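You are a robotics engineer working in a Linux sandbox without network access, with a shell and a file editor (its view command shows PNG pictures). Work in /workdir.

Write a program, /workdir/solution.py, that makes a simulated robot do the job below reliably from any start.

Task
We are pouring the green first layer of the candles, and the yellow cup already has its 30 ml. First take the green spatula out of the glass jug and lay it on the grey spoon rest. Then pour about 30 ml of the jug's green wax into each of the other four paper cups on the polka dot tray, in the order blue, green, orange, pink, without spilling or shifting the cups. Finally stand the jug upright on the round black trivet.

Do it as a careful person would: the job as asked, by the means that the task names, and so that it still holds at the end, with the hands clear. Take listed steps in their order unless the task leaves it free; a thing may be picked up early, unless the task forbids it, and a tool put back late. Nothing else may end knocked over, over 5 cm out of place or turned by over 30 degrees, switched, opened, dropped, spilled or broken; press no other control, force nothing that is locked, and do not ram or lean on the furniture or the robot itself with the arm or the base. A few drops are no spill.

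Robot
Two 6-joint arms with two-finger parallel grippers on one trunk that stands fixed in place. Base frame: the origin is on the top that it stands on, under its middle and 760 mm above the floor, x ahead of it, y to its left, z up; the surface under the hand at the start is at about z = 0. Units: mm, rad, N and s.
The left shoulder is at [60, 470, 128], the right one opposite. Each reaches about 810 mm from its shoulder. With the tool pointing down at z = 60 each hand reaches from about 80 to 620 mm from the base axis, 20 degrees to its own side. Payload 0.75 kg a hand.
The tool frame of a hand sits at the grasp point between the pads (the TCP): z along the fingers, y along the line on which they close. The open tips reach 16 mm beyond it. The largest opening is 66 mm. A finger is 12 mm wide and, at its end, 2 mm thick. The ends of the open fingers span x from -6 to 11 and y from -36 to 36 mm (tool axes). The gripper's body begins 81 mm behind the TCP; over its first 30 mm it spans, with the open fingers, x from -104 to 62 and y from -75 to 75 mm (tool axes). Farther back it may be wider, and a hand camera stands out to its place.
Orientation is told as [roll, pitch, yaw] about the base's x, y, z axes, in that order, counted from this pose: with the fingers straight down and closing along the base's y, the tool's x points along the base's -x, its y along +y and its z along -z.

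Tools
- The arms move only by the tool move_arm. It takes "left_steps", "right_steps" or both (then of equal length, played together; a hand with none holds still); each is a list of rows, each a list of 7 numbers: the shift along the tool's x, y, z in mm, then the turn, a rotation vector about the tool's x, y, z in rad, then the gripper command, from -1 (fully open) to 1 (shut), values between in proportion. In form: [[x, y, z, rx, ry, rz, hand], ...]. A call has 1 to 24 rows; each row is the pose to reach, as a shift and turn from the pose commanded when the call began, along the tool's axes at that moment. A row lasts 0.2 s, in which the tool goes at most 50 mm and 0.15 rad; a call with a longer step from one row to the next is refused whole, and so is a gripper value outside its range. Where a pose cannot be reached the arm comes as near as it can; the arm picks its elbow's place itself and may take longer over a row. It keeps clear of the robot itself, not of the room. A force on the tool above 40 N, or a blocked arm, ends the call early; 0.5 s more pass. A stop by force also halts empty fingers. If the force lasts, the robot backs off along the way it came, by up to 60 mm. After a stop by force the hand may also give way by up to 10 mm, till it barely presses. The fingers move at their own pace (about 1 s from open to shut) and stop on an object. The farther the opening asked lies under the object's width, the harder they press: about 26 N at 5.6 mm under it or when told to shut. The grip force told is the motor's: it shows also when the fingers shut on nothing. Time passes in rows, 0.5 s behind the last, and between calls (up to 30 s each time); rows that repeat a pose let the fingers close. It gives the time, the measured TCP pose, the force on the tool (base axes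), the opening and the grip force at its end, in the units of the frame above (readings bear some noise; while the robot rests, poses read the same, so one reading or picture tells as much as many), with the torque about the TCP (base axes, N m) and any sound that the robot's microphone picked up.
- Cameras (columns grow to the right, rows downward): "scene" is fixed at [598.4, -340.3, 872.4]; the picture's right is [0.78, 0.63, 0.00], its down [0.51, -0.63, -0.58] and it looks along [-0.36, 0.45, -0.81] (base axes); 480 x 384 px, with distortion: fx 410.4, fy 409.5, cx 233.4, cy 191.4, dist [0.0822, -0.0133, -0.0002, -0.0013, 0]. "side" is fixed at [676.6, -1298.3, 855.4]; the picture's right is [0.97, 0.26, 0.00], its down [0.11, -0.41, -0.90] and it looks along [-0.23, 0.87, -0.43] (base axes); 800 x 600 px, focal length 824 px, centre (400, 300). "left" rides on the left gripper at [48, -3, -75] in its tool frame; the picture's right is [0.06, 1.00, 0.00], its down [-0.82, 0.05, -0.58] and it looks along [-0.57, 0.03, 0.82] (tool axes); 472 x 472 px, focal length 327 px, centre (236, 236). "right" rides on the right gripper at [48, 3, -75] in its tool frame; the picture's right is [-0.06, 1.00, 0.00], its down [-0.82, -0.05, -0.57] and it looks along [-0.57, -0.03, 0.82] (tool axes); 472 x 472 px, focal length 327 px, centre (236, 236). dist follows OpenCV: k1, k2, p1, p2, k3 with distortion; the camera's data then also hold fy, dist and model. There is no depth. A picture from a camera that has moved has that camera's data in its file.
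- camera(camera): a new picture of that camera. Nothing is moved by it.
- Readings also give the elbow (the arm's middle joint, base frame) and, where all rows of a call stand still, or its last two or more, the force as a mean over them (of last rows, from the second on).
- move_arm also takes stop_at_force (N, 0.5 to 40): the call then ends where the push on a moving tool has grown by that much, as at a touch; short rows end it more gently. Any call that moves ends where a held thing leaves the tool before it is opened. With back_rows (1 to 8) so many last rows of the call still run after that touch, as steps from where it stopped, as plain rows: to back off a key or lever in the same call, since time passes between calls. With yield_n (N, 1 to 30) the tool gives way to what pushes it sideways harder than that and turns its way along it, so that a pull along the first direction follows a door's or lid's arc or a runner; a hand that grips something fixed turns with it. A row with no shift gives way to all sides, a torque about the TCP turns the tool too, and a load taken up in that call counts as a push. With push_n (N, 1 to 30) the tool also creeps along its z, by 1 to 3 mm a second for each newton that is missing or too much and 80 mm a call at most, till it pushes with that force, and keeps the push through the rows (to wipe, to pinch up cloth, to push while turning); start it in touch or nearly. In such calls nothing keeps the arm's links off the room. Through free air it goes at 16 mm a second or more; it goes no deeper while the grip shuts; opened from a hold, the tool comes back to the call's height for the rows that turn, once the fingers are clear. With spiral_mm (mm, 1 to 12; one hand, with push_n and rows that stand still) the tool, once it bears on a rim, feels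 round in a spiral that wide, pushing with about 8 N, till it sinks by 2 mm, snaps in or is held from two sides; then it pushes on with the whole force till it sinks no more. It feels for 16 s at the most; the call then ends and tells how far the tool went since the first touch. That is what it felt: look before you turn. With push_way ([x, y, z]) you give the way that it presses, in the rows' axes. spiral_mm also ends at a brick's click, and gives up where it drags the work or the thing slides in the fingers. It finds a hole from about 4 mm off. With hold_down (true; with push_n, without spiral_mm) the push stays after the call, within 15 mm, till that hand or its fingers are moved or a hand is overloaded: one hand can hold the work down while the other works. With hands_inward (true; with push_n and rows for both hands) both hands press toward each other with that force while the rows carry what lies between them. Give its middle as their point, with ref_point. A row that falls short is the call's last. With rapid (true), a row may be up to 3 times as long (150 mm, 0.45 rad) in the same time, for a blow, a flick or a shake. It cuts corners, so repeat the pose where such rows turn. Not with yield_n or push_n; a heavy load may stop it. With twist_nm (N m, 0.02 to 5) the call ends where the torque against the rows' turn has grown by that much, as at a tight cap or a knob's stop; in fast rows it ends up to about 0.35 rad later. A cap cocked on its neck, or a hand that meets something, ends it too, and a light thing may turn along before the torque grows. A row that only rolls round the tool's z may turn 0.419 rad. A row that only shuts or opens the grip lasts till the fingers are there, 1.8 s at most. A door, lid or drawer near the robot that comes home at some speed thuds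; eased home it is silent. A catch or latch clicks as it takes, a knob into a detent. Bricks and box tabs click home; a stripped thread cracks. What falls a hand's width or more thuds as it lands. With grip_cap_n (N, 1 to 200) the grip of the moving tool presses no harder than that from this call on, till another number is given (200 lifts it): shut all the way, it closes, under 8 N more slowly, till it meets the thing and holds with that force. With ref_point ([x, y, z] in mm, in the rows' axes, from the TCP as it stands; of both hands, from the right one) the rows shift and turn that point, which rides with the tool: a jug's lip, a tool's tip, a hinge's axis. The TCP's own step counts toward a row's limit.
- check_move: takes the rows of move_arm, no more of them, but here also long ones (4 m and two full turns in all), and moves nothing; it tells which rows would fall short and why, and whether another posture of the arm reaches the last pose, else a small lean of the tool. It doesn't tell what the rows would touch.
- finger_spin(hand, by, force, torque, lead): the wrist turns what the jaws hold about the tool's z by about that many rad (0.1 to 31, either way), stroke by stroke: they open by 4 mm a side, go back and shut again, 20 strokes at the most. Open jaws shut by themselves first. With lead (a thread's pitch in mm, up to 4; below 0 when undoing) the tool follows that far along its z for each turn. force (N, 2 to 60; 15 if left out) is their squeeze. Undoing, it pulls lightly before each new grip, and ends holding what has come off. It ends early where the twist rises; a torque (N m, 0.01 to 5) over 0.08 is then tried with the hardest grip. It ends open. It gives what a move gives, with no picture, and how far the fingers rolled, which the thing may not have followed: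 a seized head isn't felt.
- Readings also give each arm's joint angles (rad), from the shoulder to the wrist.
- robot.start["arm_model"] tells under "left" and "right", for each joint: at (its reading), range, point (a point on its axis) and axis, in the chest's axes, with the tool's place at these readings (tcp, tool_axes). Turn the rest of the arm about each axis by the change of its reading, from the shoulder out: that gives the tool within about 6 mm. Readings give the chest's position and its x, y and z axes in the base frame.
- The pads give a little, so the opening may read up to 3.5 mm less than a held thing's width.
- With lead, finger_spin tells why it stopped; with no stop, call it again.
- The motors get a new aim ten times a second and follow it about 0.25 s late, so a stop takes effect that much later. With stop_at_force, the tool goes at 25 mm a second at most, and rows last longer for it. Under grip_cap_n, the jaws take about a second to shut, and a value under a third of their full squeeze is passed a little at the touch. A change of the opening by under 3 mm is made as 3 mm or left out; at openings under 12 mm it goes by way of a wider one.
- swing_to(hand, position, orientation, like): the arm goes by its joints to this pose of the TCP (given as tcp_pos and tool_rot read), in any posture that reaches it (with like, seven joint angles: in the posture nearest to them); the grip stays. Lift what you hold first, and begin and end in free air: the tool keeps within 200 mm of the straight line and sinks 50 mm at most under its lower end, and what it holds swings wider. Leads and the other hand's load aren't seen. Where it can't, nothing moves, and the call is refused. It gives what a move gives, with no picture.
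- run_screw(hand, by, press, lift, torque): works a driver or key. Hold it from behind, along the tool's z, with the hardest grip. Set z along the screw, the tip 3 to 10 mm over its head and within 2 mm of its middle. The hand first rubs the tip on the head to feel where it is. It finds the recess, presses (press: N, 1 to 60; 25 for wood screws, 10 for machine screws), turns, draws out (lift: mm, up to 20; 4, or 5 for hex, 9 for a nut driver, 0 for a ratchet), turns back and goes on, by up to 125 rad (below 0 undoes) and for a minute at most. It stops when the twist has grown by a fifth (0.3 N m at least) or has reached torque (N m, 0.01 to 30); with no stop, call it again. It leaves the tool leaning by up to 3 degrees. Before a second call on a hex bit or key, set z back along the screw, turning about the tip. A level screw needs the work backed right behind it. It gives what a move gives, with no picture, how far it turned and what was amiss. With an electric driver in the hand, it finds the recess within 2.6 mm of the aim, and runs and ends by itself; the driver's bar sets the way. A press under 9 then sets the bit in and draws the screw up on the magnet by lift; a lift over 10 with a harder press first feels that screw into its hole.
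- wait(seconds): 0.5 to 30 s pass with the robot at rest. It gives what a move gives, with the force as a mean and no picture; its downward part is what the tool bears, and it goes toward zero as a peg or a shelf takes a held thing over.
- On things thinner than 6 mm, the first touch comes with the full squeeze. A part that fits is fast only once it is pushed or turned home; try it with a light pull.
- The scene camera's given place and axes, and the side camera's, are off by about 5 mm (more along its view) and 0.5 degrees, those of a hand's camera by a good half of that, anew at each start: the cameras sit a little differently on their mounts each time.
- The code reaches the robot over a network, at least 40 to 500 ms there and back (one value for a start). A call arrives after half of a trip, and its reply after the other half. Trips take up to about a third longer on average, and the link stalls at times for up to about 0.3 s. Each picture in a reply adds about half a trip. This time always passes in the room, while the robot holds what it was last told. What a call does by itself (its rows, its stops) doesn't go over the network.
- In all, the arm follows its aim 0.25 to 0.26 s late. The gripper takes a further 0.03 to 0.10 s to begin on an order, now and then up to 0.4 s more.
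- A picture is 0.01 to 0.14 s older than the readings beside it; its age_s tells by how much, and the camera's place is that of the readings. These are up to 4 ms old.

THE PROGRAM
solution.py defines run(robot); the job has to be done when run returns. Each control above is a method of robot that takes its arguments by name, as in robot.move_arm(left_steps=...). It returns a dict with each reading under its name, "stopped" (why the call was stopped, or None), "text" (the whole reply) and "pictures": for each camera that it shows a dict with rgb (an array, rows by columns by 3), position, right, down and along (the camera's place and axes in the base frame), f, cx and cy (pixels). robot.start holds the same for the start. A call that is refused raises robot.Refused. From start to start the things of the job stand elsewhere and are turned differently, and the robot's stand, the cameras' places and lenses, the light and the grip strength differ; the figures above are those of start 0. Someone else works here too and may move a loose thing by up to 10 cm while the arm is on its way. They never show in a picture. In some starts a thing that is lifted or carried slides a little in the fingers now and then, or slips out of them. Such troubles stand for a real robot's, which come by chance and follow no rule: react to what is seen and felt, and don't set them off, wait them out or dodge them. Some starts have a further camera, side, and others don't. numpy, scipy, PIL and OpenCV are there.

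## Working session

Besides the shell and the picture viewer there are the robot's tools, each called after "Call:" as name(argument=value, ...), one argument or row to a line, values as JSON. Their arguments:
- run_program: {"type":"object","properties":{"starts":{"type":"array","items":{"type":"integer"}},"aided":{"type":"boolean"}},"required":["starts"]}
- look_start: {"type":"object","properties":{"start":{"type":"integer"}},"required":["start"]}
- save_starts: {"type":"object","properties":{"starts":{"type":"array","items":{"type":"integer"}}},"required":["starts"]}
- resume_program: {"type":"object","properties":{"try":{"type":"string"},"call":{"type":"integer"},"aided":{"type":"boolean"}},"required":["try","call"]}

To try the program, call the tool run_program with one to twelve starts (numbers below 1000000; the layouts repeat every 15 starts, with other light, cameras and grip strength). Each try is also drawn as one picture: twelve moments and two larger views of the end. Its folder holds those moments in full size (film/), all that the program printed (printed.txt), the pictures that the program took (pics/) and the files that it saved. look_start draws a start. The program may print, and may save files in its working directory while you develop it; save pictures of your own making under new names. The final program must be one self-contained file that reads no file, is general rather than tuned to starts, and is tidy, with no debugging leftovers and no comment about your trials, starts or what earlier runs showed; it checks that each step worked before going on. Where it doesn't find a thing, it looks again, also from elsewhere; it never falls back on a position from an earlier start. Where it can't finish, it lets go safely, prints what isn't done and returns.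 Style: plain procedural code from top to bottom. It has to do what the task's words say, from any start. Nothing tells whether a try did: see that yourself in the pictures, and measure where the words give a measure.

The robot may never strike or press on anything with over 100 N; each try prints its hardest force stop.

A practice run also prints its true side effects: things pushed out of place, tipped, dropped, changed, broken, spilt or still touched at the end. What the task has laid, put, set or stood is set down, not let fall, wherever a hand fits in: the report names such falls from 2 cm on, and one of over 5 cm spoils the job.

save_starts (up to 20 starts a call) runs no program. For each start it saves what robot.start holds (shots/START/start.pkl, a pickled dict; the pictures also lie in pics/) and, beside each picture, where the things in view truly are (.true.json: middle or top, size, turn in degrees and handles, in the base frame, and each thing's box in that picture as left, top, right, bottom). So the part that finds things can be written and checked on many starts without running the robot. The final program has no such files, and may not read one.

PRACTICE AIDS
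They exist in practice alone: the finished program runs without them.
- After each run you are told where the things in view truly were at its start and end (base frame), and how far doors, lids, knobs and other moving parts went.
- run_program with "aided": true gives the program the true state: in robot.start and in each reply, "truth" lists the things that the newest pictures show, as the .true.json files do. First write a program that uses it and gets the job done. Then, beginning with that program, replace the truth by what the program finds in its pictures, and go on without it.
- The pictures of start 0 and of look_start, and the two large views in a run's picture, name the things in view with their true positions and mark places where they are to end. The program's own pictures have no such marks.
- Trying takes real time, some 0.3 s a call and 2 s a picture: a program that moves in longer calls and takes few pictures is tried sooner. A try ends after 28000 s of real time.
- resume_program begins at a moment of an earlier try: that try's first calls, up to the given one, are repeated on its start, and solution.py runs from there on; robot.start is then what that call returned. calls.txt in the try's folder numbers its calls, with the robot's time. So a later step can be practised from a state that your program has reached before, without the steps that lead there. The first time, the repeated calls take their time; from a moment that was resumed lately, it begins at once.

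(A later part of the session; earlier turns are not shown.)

Call:
run_program(
  starts=[4321,56789,150150,271828,314159,8642,424242,600613,77777,13579,909091,36900],
)

```text
start 4321: the program ran to its end; ended at 435 s after 302 calls; force stops 0; side effects: none; picture: runs/030_start4321/film.png
truly, at the start (base frame, mm): silicone spatula middle [447.0, 195.0, 94.0], turned 73.0 degrees; spoon rest middle [260.0, 270.0, 15.0], turned -90.0 degrees; glass measuring jug middle [448.0, 171.0, 49.0], turned -132.0 degrees; wicked paper cup middle [333.0, -59.0, 44.0], turned 35.0 degrees; wicked paper cup middle [246.0, -58.0, 44.0], turned -50.0 degrees; wicked paper cup middle [285.0, 60.0, 44.0], turned 8.0 degrees; wicked paper cup middle [391.0, 28.0, 44.0], turned 20.0 degrees; trivet top [580.0, 40.0, 18.0], turned -90.0 degrees; candle wick middle [348.0, -32.0, 80.0]; candle wick middle [304.0, 37.0, 76.0]; candle wick middle [218.0, -66.0, 68.0]; candle wick middle [385.0, -8.0, 77.0]; candle wick middle [347.0, -146.0, 82.0]; wicked paper cup middle [317.0, -149.0, 44.0], turned -65.0 degrees; polka dot tray middle [303.0, -29.0, 20.0], turned -112.0 degrees; craft stick middle [332.0, 415.0, 1.0], turned -66.0 degrees
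truly, at the end (base frame, mm): silicone spatula middle [263.0, 274.0, 18.0], turned 90.0 degrees; spoon rest middle [264.0, 270.0, 15.0], turned -90.0 degrees; glass measuring jug middle [582.0, 59.0, 67.0], turned -95.0 degrees; wicked paper cup middle [333.0, -59.0, 44.0], turned 35.0 degrees; wicked paper cup middle [246.0, -58.0, 44.0], turned -50.0 degrees; wicked paper cup middle [285.0, 60.0, 44.0], turned 8.0 degrees; wicked paper cup middle [391.0, 28.0, 44.0], turned 20.0 degrees; trivet top [580.0, 40.0, 18.0], turned -90.0 degrees; steel wax pitcher middle [363.0, -576.0, 48.0], turned 60.0 degrees; craft stick middle [332.0, 415.0, 1.0], turned -66.0 degrees; craft stick middle [287.0, 447.0, 1.0], turned -81.0 degrees; steel wax pitcher middle [477.0, 456.0, 48.0], turned 10.0 degrees; craft stick middle [262.0, 419.0, 1.0], turned -88.0 degrees; craft stick middle [247.0, 441.0, 1.0], turned -90.0 degrees; left hot plate heat dial middle [473.0, -545.0, 43.0], turned to 210.0 degrees (shut 210.0, open 0.0); craft stick middle [233.0, 424.0, 1.0], turned -92.0 degrees
truly, parts that move: left hot plate heat dial turns from 210 (shut) to 0 (open) degrees: 210 at the start, 210 to 210 on the way, 210 at the end
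blue cup: 30 ml
green cup: 28 ml
orange cup: 29 ml
pink cup: 28 ml

start 56789: the program ran to its end; ended at 438 s after 313 calls; force stops 0; side effects: none; picture: runs/030_start56789/film.png
truly, at the start (base frame, mm): silicone spatula middle [447.0, 195.0, 94.0], turned 73.0 degrees; spoon rest middle [260.0, 270.0, 15.0], turned -90.0 degrees; glass measuring jug middle [448.0, 171.0, 49.0], turned -132.0 degrees; wicked paper cup middle [333.0, -59.0, 44.0], turned 35.0 degrees; wicked paper cup middle [246.0, -58.0, 44.0], turned -50.0 degrees; wicked paper cup middle [291.0, 78.0, 44.0], turned 4.0 degrees; wicked paper cup middle [391.0, 28.0, 44.0], turned 20.0 degrees; trivet top [580.0, 40.0, 18.0], turned -90.0 degrees; candle wick middle [348.0, -32.0, 80.0]; candle wick middle [347.0, -146.0, 82.0]; candle wick middle [218.0, -66.0, 68.0]; candle wick middle [385.0, -8.0, 77.0]; candle wick middle [309.0, 54.0, 76.0]; wicked paper cup middle [317.0, -149.0, 44.0], turned -65.0 degrees; polka dot tray middle [303.0, -29.0, 20.0], turned -112.0 degrees; craft stick middle [332.0, 415.0, 1.0], turned -66.0 degrees
truly, at the end (base frame, mm): silicone spatula middle [263.0, 274.0, 18.0], turned 90.0 degrees; spoon rest middle [264.0, 270.0, 15.0], turned -90.0 degrees; glass measuring jug middle [590.0, 63.0, 67.0], turned -98.0 degrees; wicked paper cup middle [333.0, -59.0, 44.0], turned 35.0 degrees; wicked paper cup middle [246.0, -58.0, 44.0], turned -50.0 degrees; wicked paper cup middle [291.0, 78.0, 44.0], turned 4.0 degrees; wicked paper cup middle [391.0, 28.0, 44.0], turned 20.0 degrees; trivet top [580.0, 40.0, 18.0], turned -90.0 degrees; steel wax pitcher middle [363.0, -576.0, 48.0], turned 60.0 degrees; steel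 wax pitcher middle [477.0, 456.0, 48.0], turned 10.0 degrees; craft stick middle [332.0, 415.0, 1.0], turned -66.0 degrees; craft stick middle [287.0, 447.0, 1.0], turned -81.0 degrees; craft stick middle [262.0, 419.0, 1.0], turned -88.0 degrees; left hot plate heat dial middle [473.0, -545.0, 43.0], turned to 210.0 degrees (shut 210.0, open 0.0); craft stick middle [247.0, 441.0, 1.0], turned -90.0 degrees; craft stick middle [233.0, 424.0, 1.0], turned -92.0 degrees
truly, parts that move: left hot plate heat dial turns from 210 (shut) to 0 (open) degrees: 210 at the start, 210 to 210 on the way, 210 at the end
blue cup: 31 ml
green cup: 31 ml
orange cup: 31 ml
pink cup: 29 ml

start 150150: the program ran to its end; ended at 467 s after 311 calls; force stops 0; side effects: none; picture: runs/030_start150150/film.png
truly, at the start (base frame, mm): silicone spatula middle [447.0, 195.0, 94.0], turned 73.0 degrees; spoon rest middle [260.0, 270.0, 15.0], turned -90.0 degrees; glass measuring jug middle [448.0, 171.0, 49.0], turned -132.0 degrees; wicked paper cup middle [333.0, -59.0, 44.0], turned 35.0 degrees; wicked paper cup middle [208.0, -102.0, 44.0], turned -13.0 degrees; wicked paper cup middle [282.0, 46.0, 44.0], turned 80.0 degrees; wicked paper cup middle [391.0, 28.0, 44.0], turned 20.0 degrees; trivet top [580.0, 40.0, 18.0], turned -90.0 degrees; candle wick middle [348.0, -32.0, 80.0]; candle wick middle [347.0, -146.0, 82.0]; candle wick middle [385.0, -8.0, 77.0]; candle wick middle [310.0, 57.0, 76.0]; candle wick middle [189.0, -125.0, 68.0]; wicked paper cup middle [317.0, -149.0, 44.0], turned -65.0 degrees; polka dot tray middle [303.0, -29.0, 20.0], turned -112.0 degrees; craft stick middle [262.0, 419.0, 1.0], turned -88.0 degrees
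truly, at the end (base frame, mm): silicone spatula middle [257.0, 274.0, 17.0], turned 90.0 degrees; spoon rest middle [261.0, 270.0, 15.0], turned -91.0 degrees; glass measuring jug middle [586.0, 65.0, 67.0], turned -97.0 degrees; wicked paper cup middle [333.0, -59.0, 44.0], turned 35.0 degrees; wicked paper cup middle [208.0, -102.0, 44.0], turned -13.0 degrees; wicked paper cup middle [282.0, 46.0, 44.0], turned 80.0 degrees; wicked paper cup middle [391.0, 28.0, 44.0], turned 20.0 degrees; steel wax pitcher middle [363.0, -576.0, 48.0], turned 60.0 degrees; craft stick middle [332.0, 415.0, 1.0], turned -66.0 degrees; steel wax pitcher middle [477.0, 456.0, 48.0], turned 10.0 degrees; craft stick middle [287.0, 447.0, 1.0], turned -81.0 degrees; craft stick middle [262.0, 419.0, 1.0], turned -88.0 degrees; craft stick middle [247.0, 441.0, 1.0], turned -90.0 degrees; left hot plate heat dial middle [473.0, -545.0, 43.0], turned to 210.0 degrees (shut 210.0, open 0.0); craft stick middle [233.0, 424.0, 1.0], turned -92.0 degrees; craft stick middle [220.0, 435.0, 1.0], turned -92.0 degrees
truly, parts that move: left hot plate heat dial turns from 210 (shut) to 0 (open) degrees: 210 at the start, 210 to 210 on the way, 210 at the end
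blue cup: 29 ml
green cup: 31 ml
orange cup: 30 ml
pink cup: 31 ml

start 271828: the program ran to its end; ended at 486 s after 321 calls; force stops 0; side effects: none; picture: runs/030_start271828/film.png
truly, at the start (base frame, mm): silicone spatula middle [447.0, 195.0, 94.0], turned 73.0 degrees; spoon rest middle [260.0, 270.0, 15.0], turned -90.0 degrees; glass measuring jug middle [448.0, 171.0, 49.0], turned -132.0 degrees; wicked paper cup middle [333.0, -59.0, 44.0], turned 35.0 degrees; wicked paper cup middle [216.0, -85.0, 44.0], turned 6.0 degrees; wicked paper cup middle [287.0, 34.0, 44.0], turned -10.0 degrees; wicked paper cup middle [391.0, 28.0, 44.0], turned 20.0 degrees; trivet top [580.0, 40.0, 18.0], turned -90.0 degrees; candle wick middle [348.0, -32.0, 80.0]; candle wick middle [298.0, 6.0, 76.0]; candle wick middle [385.0, -8.0, 77.0]; candle wick middle [347.0, -146.0, 82.0]; candle wick middle [206.0, -113.0, 68.0]; wicked paper cup middle [317.0, -149.0, 44.0], turned -65.0 degrees; polka dot tray middle [303.0, -29.0, 20.0], turned -112.0 degrees; craft stick middle [262.0, 419.0, 1.0], turned -88.0 degrees
truly, at the end (base frame, mm): silicone spatula middle [263.0, 274.0, 18.0], turned 89.0 degrees; spoon rest middle [264.0, 270.0, 15.0], turned -90.0 degrees; glass measuring jug middle [585.0, 61.0, 67.0], turned -94.0 degrees; wicked paper cup middle [333.0, -59.0, 44.0], turned 35.0 degrees; wicked paper cup middle [216.0, -85.0, 44.0], turned 6.0 degrees; wicked paper cup middle [287.0, 34.0, 44.0], turned -10.0 degrees; wicked paper cup middle [391.0, 28.0, 44.0], turned 20.0 degrees; trivet top [580.0, 40.0, 18.0], turned -90.0 degrees; steel wax pitcher middle [363.0, -576.0, 48.0], turned 60.0 degrees; craft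 stick middle [332.0, 415.0, 1.0], turned -66.0 degrees; craft stick middle [287.0, 447.0, 1.0], turned -81.0 degrees; steel wax pitcher middle [477.0, 456.0, 48.0], turned 10.0 degrees; left hot plate heat dial middle [473.0, -545.0, 43.0], turned to 210.0 degrees (shut 210.0, open 0.0); craft stick middle [262.0, 419.0, 1.0], turned -88.0 degrees; craft stick middle [247.0, 441.0, 1.0], turned -90.0 degrees; craft stick middle [233.0, 424.0, 1.0], turned -92.0 degrees
truly, parts that move: left hot plate heat dial turns from 210 (shut) to 0 (open) degrees: 210 at the start, 210 to 210 on the way, 210 at the end
blue cup: 29 ml
green cup: 29 ml
orange cup: 31 ml
pink cup: 30 ml

start 314159: the program ran to its end; ended at 523 s after 323 calls; force stops 0; side effects: none; picture: runs/030_start314159/film.png
truly, at the start (base frame, mm): silicone spatula middle [447.0, 195.0, 94.0], turned 73.0 degrees; spoon rest middle [260.0, 270.0, 15.0], turned -90.0 degrees; glass measuring jug middle [448.0, 171.0, 49.0], turned -132.0 degrees; wicked paper cup middle [333.0, -59.0, 44.0], turned 35.0 degrees; wicked paper cup middle [246.0, -58.0, 44.0], turned -50.0 degrees; wicked paper cup middle [291.0, 78.0, 44.0], turned 4.0 degrees; wicked paper cup middle [391.0, 28.0, 44.0], turned 20.0 degrees; trivet top [580.0, 40.0, 18.0], turned -90.0 degrees; candle wick middle [309.0, 54.0, 76.0]; candle wick middle [385.0, -8.0, 77.0]; candle wick middle [348.0, -31.0, 80.0]; steel wax pitcher middle [363.0, -576.0, 48.0], turned 60.0 degrees; left hot plate heat dial middle [473.0, -545.0, 43.0], turned to 210.0 degrees (shut 210.0, open 0.0); candle wick middle [218.0, -66.0, 68.0]; polka dot tray middle [303.0, -29.0, 20.0], turned -112.0 degrees; craft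 stick middle [332.0, 415.0, 1.0], turned -66.0 degrees
truly, at the end (base frame, mm): silicone spatula middle [260.0, 276.0, 18.0], turned 90.0 degrees; spoon rest middle [264.0, 270.0, 15.0], turned -90.0 degrees; glass measuring jug middle [586.0, 62.0, 67.0], turned -98.0 degrees; wicked paper cup middle [333.0, -59.0, 44.0], turned 35.0 degrees; wicked paper cup middle [246.0, -58.0, 44.0], turned -50.0 degrees; wicked paper cup middle [291.0, 78.0, 44.0], turned 4.0 degrees; wicked paper cup middle [391.0, 28.0, 44.0], turned 20.0 degrees; trivet top [580.0, 40.0, 18.0], turned -90.0 degrees; steel wax pitcher middle [363.0, -576.0, 48.0], turned 60.0 degrees; steel wax pitcher middle [477.0, 456.0, 48.0], turned 10.0 degrees; craft stick middle [332.0, 415.0, 1.0], turned -66.0 degrees; craft stick middle [287.0, 447.0, 1.0], turned -81.0 degrees; craft stick middle [262.0, 419.0, 1.0], turned -88.0 degrees; left hot plate heat dial middle [473.0, -545.0, 43.0], turned to 210.0 degrees (shut 210.0, open 0.0); craft stick middle [247.0, 441.0, 1.0], turned -90.0 degrees; craft stick middle [232.0, 424.0, 1.0], turned -91.0 degrees
truly, parts that move: left hot plate heat dial turns from 210 (shut) to 0 (open) degrees: 210 at the start, 210 to 210 on the way, 210 at the end
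blue cup: 30 ml
green cup: 30 ml
orange cup: 28 ml
pink cup: 29 ml

start 8642: the program ran to its end; ended at 391 s after 302 calls; force stops 0; side effects: none; picture: runs/030_start8642/film.png
truly, at the start (base frame, mm): silicone spatula middle [447.0, 195.0, 94.0], turned 73.0 degrees; spoon rest middle [260.0, 270.0, 15.0], turned -90.0 degrees; glass measuring jug middle [448.0, 171.0, 49.0], turned -132.0 degrees; wicked paper cup middle [333.0, -59.0, 44.0], turned 35.0 degrees; wicked paper cup middle [246.0, -58.0, 44.0], turned -50.0 degrees; wicked paper cup middle [283.0, 57.0, 44.0], turned -120.0 degrees; wicked paper cup middle [391.0, 28.0, 44.0], turned 20.0 degrees; trivet top [580.0, 40.0, 18.0], turned -90.0 degrees; candle wick middle [348.0, -32.0, 80.0]; candle wick middle [218.0, -66.0, 68.0]; candle wick middle [347.0, -146.0, 82.0]; candle wick middle [385.0, -8.0, 77.0]; candle wick middle [253.0, 56.0, 76.0]; wicked paper cup middle [317.0, -149.0, 44.0], turned -65.0 degrees; polka dot tray middle [303.0, -29.0, 20.0], turned -112.0 degrees; craft stick middle [332.0, 415.0, 1.0], turned -66.0 degrees
truly, at the end (base frame, mm): silicone spatula middle [261.0, 277.0, 18.0], turned 91.0 degrees; spoon rest middle [264.0, 270.0, 15.0], turned -90.0 degrees; glass measuring jug middle [579.0, 58.0, 67.0], turned -96.0 degrees; wicked paper cup middle [333.0, -59.0, 44.0], turned 35.0 degrees; wicked paper cup middle [246.0, -58.0, 44.0], turned -50.0 degrees; wicked paper cup middle [283.0, 57.0, 44.0], turned -120.0 degrees; wicked paper cup middle [391.0, 28.0, 44.0], turned 20.0 degrees; trivet top [580.0, 40.0, 18.0], turned -90.0 degrees; steel wax pitcher middle [363.0, -576.0, 48.0], turned 60.0 degrees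; craft stick middle [332.0, 415.0, 1.0], turned -66.0 degrees; craft stick middle [287.0, 447.0, 1.0], turned -81.0 degrees; steel wax pitcher middle [477.0, 456.0, 48.0], turned 10.0 degrees; craft stick middle [262.0, 419.0, 1.0], turned -88.0 degrees; left hot plate heat dial middle [473.0, -545.0, 43.0], turned to 210.0 degrees (shut 210.0, open 0.0); craft stick middle [247.0, 441.0, 1.0], turned -90.0 degrees; craft stick middle [233.0, 424.0, 1.0], turned -92.0 degrees
truly, parts that move: left hot plate heat dial turns from 210 (shut) to 0 (open) degrees: 210 at the start, 210 to 210 on the way, 210 at the end
blue cup: 29 ml
green cup: 31 ml
orange cup: 28 ml
pink cup: 30 ml

start 424242: the program ran to its end; ended at 455 s after 312 calls; force stops 0; side effects: none; picture: runs/030_start424242/film.png
truly, at the start (base frame, mm): silicone spatula middle [447.0, 195.0, 94.0], turned 73.0 degrees; spoon rest middle [260.0, 270.0, 15.0], turned -90.0 degrees; glass measuring jug middle [448.0, 171.0, 49.0], turned -132.0 degrees; wicked paper cup middle [333.0, -59.0, 44.0], turned 35.0 degrees; wicked paper cup middle [246.0, -58.0, 44.0], turned -50.0 degrees; wicked paper cup middle [272.0, 59.0, 44.0], turned -2.0 degrees; wicked paper cup middle [391.0, 28.0, 44.0], turned 20.0 degrees; trivet top [580.0, 40.0, 18.0], turned -90.0 degrees; candle wick middle [348.0, -32.0, 80.0]; candle wick middle [287.0, 33.0, 76.0]; candle wick middle [218.0, -66.0, 68.0]; candle wick middle [385.0, -8.0, 77.0]; candle wick middle [347.0, -146.0, 82.0]; wicked paper cup middle [317.0, -149.0, 44.0], turned -65.0 degrees; polka dot tray middle [303.0, -29.0, 20.0], turned -112.0 degrees; craft stick middle [332.0, 415.0, 1.0], turned -66.0 degrees
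truly, at the end (base frame, mm): silicone spatula middle [263.0, 275.0, 18.0], turned 89.0 degrees; spoon rest middle [262.0, 270.0, 15.0], turned -89.0 degrees; glass measuring jug middle [578.0, 58.0, 67.0], turned -98.0 degrees; wicked paper cup middle [333.0, -59.0, 44.0], turned 35.0 degrees; wicked paper cup middle [246.0, -58.0, 44.0], turned -50.0 degrees; wicked paper cup middle [272.0, 59.0, 44.0], turned -2.0 degrees; wicked paper cup middle [391.0, 28.0, 44.0], turned 20.0 degrees; trivet top [580.0, 40.0, 18.0], turned -90.0 degrees; steel wax pitcher middle [363.0, -576.0, 48.0], turned 60.0 degrees; steel wax pitcher middle [477.0, 456.0, 48.0], turned 10.0 degrees; craft stick middle [332.0, 415.0, 1.0], turned -66.0 degrees; craft stick middle [287.0, 447.0, 1.0], turned -81.0 degrees; craft stick middle [262.0, 419.0, 1.0], turned -88.0 degrees; left hot plate heat dial middle [473.0, -545.0, 43.0], turned to 210.0 degrees (shut 210.0, open 0.0); craft stick middle [247.0, 441.0, 1.0], turned -90.0 degrees; craft stick middle [233.0, 424.0, 1.0], turned -92.0 degrees
truly, parts that move: left hot plate heat dial turns from 210 (shut) to 0 (open) degrees: 210 at the start, 210 to 210 on the way, 210 at the end
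blue cup: 31 ml
green cup: 33 ml
orange cup: 31 ml
pink cup: 31 ml

start 600613: the program ran to its end; ended at 461 s after 305 calls; force stops 0; side effects: none; picture: runs/030_start600613/film.png
truly, at the start (base frame, mm): silicone spatula middle [447.0, 195.0, 94.0], turned 73.0 degrees; spoon rest middle [260.0, 270.0, 15.0], turned -90.0 degrees; glass measuring jug middle [448.0, 171.0, 49.0], turned -132.0 degrees; wicked paper cup middle [333.0, -59.0, 44.0], turned 35.0 degrees; wicked paper cup middle [216.0, -85.0, 44.0], turned 6.0 degrees; wicked paper cup middle [287.0, 34.0, 44.0], turned -10.0 degrees; wicked paper cup middle [391.0, 28.0, 44.0], turned 20.0 degrees; trivet top [580.0, 40.0, 18.0], turned -90.0 degrees; candle wick middle [348.0, -32.0, 80.0]; candle wick middle [347.0, -146.0, 82.0]; candle wick middle [298.0, 6.0, 76.0]; candle wick middle [206.0, -113.0, 68.0]; candle wick middle [385.0, -8.0, 77.0]; wicked paper cup middle [317.0, -149.0, 44.0], turned -65.0 degrees; polka dot tray middle [303.0, -29.0, 20.0], turned -112.0 degrees; craft stick middle [332.0, 415.0, 1.0], turned -66.0 degrees
truly, at the end (base frame, mm): silicone spatula middle [263.0, 273.0, 18.0], turned 90.0 degrees; spoon rest middle [264.0, 270.0, 15.0], turned -91.0 degrees; glass measuring jug middle [585.0, 60.0, 67.0], turned -96.0 degrees; wicked paper cup middle [333.0, -59.0, 44.0], turned 35.0 degrees; wicked paper cup middle [216.0, -85.0, 44.0], turned 6.0 degrees; wicked paper cup middle [287.0, 34.0, 44.0], turned -10.0 degrees; wicked paper cup middle [391.0, 28.0, 44.0], turned 20.0 degrees; trivet top [580.0, 40.0, 18.0], turned -90.0 degrees; steel wax pitcher middle [363.0, -576.0, 48.0], turned 60.0 degrees; craft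 stick middle [332.0, 415.0, 1.0], turned -66.0 degrees; steel wax pitcher middle [477.0, 456.0, 48.0], turned 10.0 degrees; craft stick middle [287.0, 447.0, 1.0], turned -81.0 degrees; left hot plate heat dial middle [473.0, -545.0, 43.0], turned to 210.0 degrees (shut 210.0, open 0.0); craft stick middle [262.0, 419.0, 1.0], turned -88.0 degrees; craft stick middle [247.0, 441.0, 1.0], turned -90.0 degrees; craft stick middle [233.0, 424.0, 1.0], turned -92.0 degrees
truly, parts that move: left hot plate heat dial turns from 210 (shut) to 0 (open) degrees: 210 at the start, 210 to 210 on the way, 210 at the end
blue cup: 30 ml
green cup: 30 ml
orange cup: 31 ml
pink cup: 31 ml

start 77777: the program ran to its end; ended at 470 s after 309 calls; force stops 0; side effects: none; picture: runs/030_start77777/film.png
truly, at the start (base frame, mm): silicone spatula middle [447.0, 195.0, 94.0], turned 73.0 degrees; spoon rest middle [260.0, 270.0, 15.0], turned -90.0 degrees; glass measuring jug middle [448.0, 171.0, 49.0], turned -132.0 degrees; wicked paper cup middle [333.0, -59.0, 44.0], turned 35.0 degrees; wicked paper cup middle [246.0, -58.0, 44.0], turned -50.0 degrees; wicked paper cup middle [283.0, 57.0, 44.0], turned -120.0 degrees; wicked paper cup middle [391.0, 28.0, 44.0], turned 20.0 degrees; trivet top [580.0, 40.0, 18.0], turned -90.0 degrees; candle wick middle [348.0, -32.0, 80.0]; candle wick middle [218.0, -66.0, 68.0]; candle wick middle [253.0, 56.0, 76.0]; candle wick middle [385.0, -8.0, 77.0]; candle wick middle [347.0, -146.0, 82.0]; wicked paper cup middle [317.0, -149.0, 44.0], turned -65.0 degrees; polka dot tray middle [303.0, -29.0, 20.0], turned -112.0 degrees; craft stick middle [262.0, 419.0, 1.0], turned -88.0 degrees
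truly, at the end (base frame, mm): silicone spatula middle [263.0, 273.0, 18.0], turned 90.0 degrees; spoon rest middle [265.0, 270.0, 15.0], turned -91.0 degrees; glass measuring jug middle [583.0, 58.0, 67.0], turned -102.0 degrees; wicked paper cup middle [333.0, -59.0, 44.0], turned 35.0 degrees; wicked paper cup middle [246.0, -58.0, 44.0], turned -50.0 degrees; wicked paper cup middle [283.0, 57.0, 44.0], turned -120.0 degrees; wicked paper cup middle [391.0, 28.0, 44.0], turned 20.0 degrees; trivet top [580.0, 40.0, 18.0], turned -90.0 degrees; steel wax pitcher middle [363.0, -576.0, 48.0], turned 60.0 degrees; craft stick middle [332.0, 415.0, 1.0], turned -66.0 degrees; craft stick middle [287.0, 447.0, 1.0], turned -81.0 degrees; steel wax pitcher middle [477.0, 456.0, 48.0], turned 10.0 degrees; craft stick middle [262.0, 419.0, 1.0], turned -87.0 degrees; left hot plate heat dial middle [473.0, -545.0, 43.0], turned to 210.0 degrees (shut 210.0, open 0.0); craft stick middle [247.0, 441.0, 1.0], turned -90.0 degrees; craft stick middle [233.0, 424.0, 1.0], turned -92.0 degrees
truly, parts that move: left hot plate heat dial turns from 210 (shut) to 0 (open) degrees: 210 at the start, 210 to 210 on the way, 210 at the end
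blue cup: 28 ml
green cup: 29 ml
orange cup: 31 ml
pink cup: 29 ml

start 13579: the program ran to its end; ended at 547 s after 316 calls; force stops 0; side effects: none; picture: runs/030_start13579/film.png
truly, at the start (base frame, mm): silicone spatula middle [447.0, 195.0, 94.0], turned 73.0 degrees; spoon rest middle [260.0, 270.0, 15.0], turned -90.0 degrees; glass measuring jug middle [448.0, 171.0, 49.0], turned -132.0 degrees; wicked paper cup middle [333.0, -59.0, 44.0], turned 35.0 degrees; wicked paper cup middle [246.0, -58.0, 44.0], turned -50.0 degrees; wicked paper cup middle [282.0, 57.0, 44.0], turned 34.0 degrees; wicked paper cup middle [391.0, 28.0, 44.0], turned 20.0 degrees; trivet top [580.0, 40.0, 18.0], turned -90.0 degrees; candle wick middle [347.0, -146.0, 82.0]; candle wick middle [348.0, -32.0, 80.0]; candle wick middle [218.0, -66.0, 68.0]; candle wick middle [385.0, -8.0, 77.0]; candle wick middle [309.0, 45.0, 76.0]; wicked paper cup middle [317.0, -149.0, 44.0], turned -65.0 degrees; polka dot tray middle [303.0, -29.0, 20.0], turned -112.0 degrees; craft stick middle [332.0, 415.0, 1.0], turned -66.0 degrees
truly, at the end (base frame, mm): silicone spatula middle [263.0, 274.0, 18.0], turned 91.0 degrees; spoon rest middle [264.0, 270.0, 15.0], turned -90.0 degrees; glass measuring jug middle [586.0, 63.0, 67.0], turned -97.0 degrees; wicked paper cup middle [333.0, -59.0, 44.0], turned 35.0 degrees; wicked paper cup middle [246.0, -58.0, 44.0], turned -50.0 degrees; wicked paper cup middle [282.0, 57.0, 44.0], turned 34.0 degrees; wicked paper cup middle [391.0, 28.0, 44.0], turned 20.0 degrees; trivet top [580.0, 40.0, 18.0], turned -90.0 degrees; steel wax pitcher middle [363.0, -576.0, 48.0], turned 60.0 degrees; steel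 wax pitcher middle [477.0, 456.0, 48.0], turned 10.0 degrees; craft stick middle [332.0, 415.0, 1.0], turned -66.0 degrees; craft stick middle [287.0, 447.0, 1.0], turned -81.0 degrees; left hot plate heat dial middle [473.0, -545.0, 43.0], turned to 210.0 degrees (shut 210.0, open 0.0); craft stick middle [262.0, 419.0, 1.0], turned -88.0 degrees; craft stick middle [247.0, 441.0, 1.0], turned -90.0 degrees; craft stick middle [233.0, 424.0, 1.0], turned -92.0 degrees
truly, parts that move: left hot plate heat dial turns from 210 (shut) to 0 (open) degrees: 210 at the start, 210 to 210 on the way, 210 at the end
blue cup: 30 ml
green cup: 30 ml
orange cup: 28 ml
pink cup: 29 ml

start 909091: the program ran to its end; ended at 404 s after 303 calls; force stops 0; side effects: none; picture: runs/030_start909091/film.png
truly, at the start (base frame, mm): silicone spatula middle [447.0, 195.0, 94.0], turned 73.0 degrees; spoon rest middle [260.0, 270.0, 15.0], turned -90.0 degrees; glass measuring jug middle [448.0, 171.0, 49.0], turned -132.0 degrees; wicked paper cup middle [333.0, -59.0, 44.0], turned 35.0 degrees; wicked paper cup middle [246.0, -58.0, 44.0], turned -50.0 degrees; wicked paper cup middle [285.0, 60.0, 44.0], turned 8.0 degrees; wicked paper cup middle [391.0, 28.0, 44.0], turned 20.0 degrees; trivet top [580.0, 40.0, 18.0], turned -90.0 degrees; candle wick middle [348.0, -32.0, 80.0]; candle wick middle [304.0, 37.0, 76.0]; candle wick middle [218.0, -66.0, 68.0]; candle wick middle [385.0, -8.0, 77.0]; candle wick middle [347.0, -146.0, 82.0]; wicked paper cup middle [317.0, -149.0, 44.0], turned -65.0 degrees; polka dot tray middle [303.0, -29.0, 20.0], turned -112.0 degrees; craft stick middle [262.0, 419.0, 1.0], turned -88.0 degrees
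truly, at the end (base frame, mm): silicone spatula middle [262.0, 273.0, 18.0], turned 89.0 degrees; spoon rest middle [264.0, 270.0, 15.0], turned -90.0 degrees; glass measuring jug middle [589.0, 63.0, 67.0], turned -94.0 degrees; wicked paper cup middle [333.0, -59.0, 44.0], turned 35.0 degrees; wicked paper cup middle [246.0, -58.0, 44.0], turned -50.0 degrees; wicked paper cup middle [285.0, 60.0, 44.0], turned 8.0 degrees; wicked paper cup middle [391.0, 28.0, 44.0], turned 20.0 degrees; trivet top [580.0, 40.0, 18.0], turned -90.0 degrees; steel wax pitcher middle [363.0, -576.0, 48.0], turned 60.0 degrees; craft stick middle [332.0, 415.0, 1.0], turned -66.0 degrees; steel wax pitcher middle [477.0, 456.0, 48.0], turned 10.0 degrees; craft stick middle [287.0, 447.0, 1.0], turned -81.0 degrees; craft stick middle [262.0, 419.0, 1.0], turned -88.0 degrees; craft stick middle [247.0, 441.0, 1.0], turned -90.0 degrees; left hot plate heat dial middle [473.0, -545.0, 43.0], turned to 210.0 degrees (shut 210.0, open 0.0); craft stick middle [233.0, 424.0, 1.0], turned -92.0 degrees
truly, parts that move: left hot plate heat dial turns from 210 (shut) to 0 (open) degrees: 210 at the start, 210 to 210 on the way, 210 at the end
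blue cup: 30 ml
green cup: 29 ml
orange cup: 30 ml
pink cup: 29 ml

start 36900: the program ran to its end; ended at 425 s after 301 calls; force stops 0; side effects: none; picture: runs/030_start36900/film.png
truly, at the start (base frame, mm): silicone spatula middle [447.0, 195.0, 94.0], turned 73.0 degrees; spoon rest middle [260.0, 270.0, 15.0], turned -90.0 degrees; glass measuring jug middle [448.0, 171.0, 49.0], turned -132.0 degrees; wicked paper cup middle [333.0, -59.0, 44.0], turned 35.0 degrees; wicked paper cup middle [208.0, -102.0, 44.0], turned -13.0 degrees; wicked paper cup middle [282.0, 46.0, 44.0], turned 80.0 degrees; wicked paper cup middle [391.0, 28.0, 44.0], turned 20.0 degrees; trivet top [580.0, 40.0, 18.0], turned -90.0 degrees; candle wick middle [348.0, -32.0, 80.0]; candle wick middle [347.0, -146.0, 82.0]; candle wick middle [189.0, -125.0, 68.0]; candle wick middle [385.0, -8.0, 77.0]; candle wick middle [310.0, 57.0, 76.0]; wicked paper cup middle [317.0, -149.0, 44.0], turned -65.0 degrees; polka dot tray middle [303.0, -29.0, 20.0], turned -112.0 degrees; craft stick middle [332.0, 415.0, 1.0], turned -66.0 degrees
truly, at the end (base frame, mm): silicone spatula middle [263.0, 274.0, 18.0], turned 89.0 degrees; spoon rest middle [266.0, 270.0, 15.0], turned -93.0 degrees; glass measuring jug middle [585.0, 63.0, 67.0], turned -97.0 degrees; wicked paper cup middle [333.0, -59.0, 44.0], turned 35.0 degrees; wicked paper cup middle [208.0, -102.0, 44.0], turned -13.0 degrees; wicked paper cup middle [282.0, 46.0, 44.0], turned 80.0 degrees; wicked paper cup middle [391.0, 28.0, 44.0], turned 20.0 degrees; steel wax pitcher middle [363.0, -576.0, 48.0], turned 60.0 degrees; steel wax pitcher middle [477.0, 456.0, 48.0], turned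 10.0 degrees; craft stick middle [332.0, 415.0, 1.0], turned -66.0 degrees; craft stick middle [287.0, 447.0, 1.0], turned -81.0 degrees; craft stick middle [263.0, 419.0, 1.0], turned -87.0 degrees; craft stick middle [247.0, 441.0, 1.0], turned -90.0 degrees; left hot plate heat dial middle [473.0, -545.0, 43.0], turned to 210.0 degrees (shut 210.0, open 0.0); craft stick middle [233.0, 424.0, 1.0], turned -92.0 degrees; craft stick middle [220.0, 435.0, 1.0], turned -92.0 degrees
truly, parts that move: left hot plate heat dial turns from 210 (shut) to 0 (open) degrees: 210 at the start, 210 to 210 on the way, 210 at the end
blue cup: 32 ml
green cup: 31 ml
orange cup: 30 ml
pink cup: 29 ml
```

```bash
cd /workdir && md5sum solution.py && wc -l solution.py && ls runs | tail -20 && ls runs/030_start4321 && ls runs/030_start4321/film && ls runs/030_start4321/pics | tail -10
```

```text
cf892469ccf71b7a24a372535f33dfce  solution.py
1274 solution.py
027_start7775
027_start88013
027_start903
027_start999995
028_start120404
028_start31000
028_start33334
029_start33334
030_start13579
030_start150150
030_start271828
030_start314159
030_start36900
030_start424242
030_start4321
030_start56789
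030_start600613
030_start77777
030_start8642
030_start909091
calls.txt
film
film.png
pics
printed.txt
solution.py
00_0s.png
01_21s.png
02_50s.png
03_72s.png
04_100s.png
05_120s.png
06_157s.png
07_201s.png
08_252s.png
09_295s.png
10_365s.png
11_435s.png
320_right.json
320_right.png
324_right.json
324_right.png
335_left.json
335_left.png
338_left.json
338_left.png
340_left.json
340_left.png
```

```bash
cd /workdir && python3 -c "
from PIL import Image
import glob
fs=sorted(glob.glob('runs/030_start*/film/11_*.png'))
ims=[Image.open(f).convert('RGB') for f in fs]
print([ (f,i.size) for f,i in zip(fs,ims)])
print(Image.open('runs/030_start4321/film.png').size)
w,h=ims[0].size
for k in range(2):
    M=Image.new('RGB',(3*w,2*h))
    for j,im in enumerate(ims[6*k:6*k+6]): M.paste(im,((j%3)*w,(j//3)*h))
    M.save(f'/tmp/end{k}.png')
"; cat runs/030_start4321/printed.txt
```

```text
[('runs/030_start13579/film/11_547s.png', (640, 400)), ('runs/030_start150150/film/11_467s.png', (640, 400)), ('runs/030_start271828/film/11_486s.png', (640, 400)), ('runs/030_start314159/film/11_523s.png', (640, 400)), ('runs/030_start36900/film/11_425s.png', (640, 400)), ('runs/030_start424242/film/11_455s.png', (640, 400)), ('runs/030_start4321/film/11_435s.png', (640, 400)), ('runs/030_start56789/film/11_438s.png', (640, 400)), ('runs/030_start600613/film/11_461s.png', (640, 400)), ('runs/030_start77777/film/11_470s.png', (640, 400)), ('runs/030_start8642/film/11_391s.png', (640, 400)), ('runs/030_start909091/film/11_404s.png', (640, 400))]
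(1280, 1000)
blue cup: 30 ml
green cup: 28 ml
orange cup: 29 ml
pink cup: 28 ml
```

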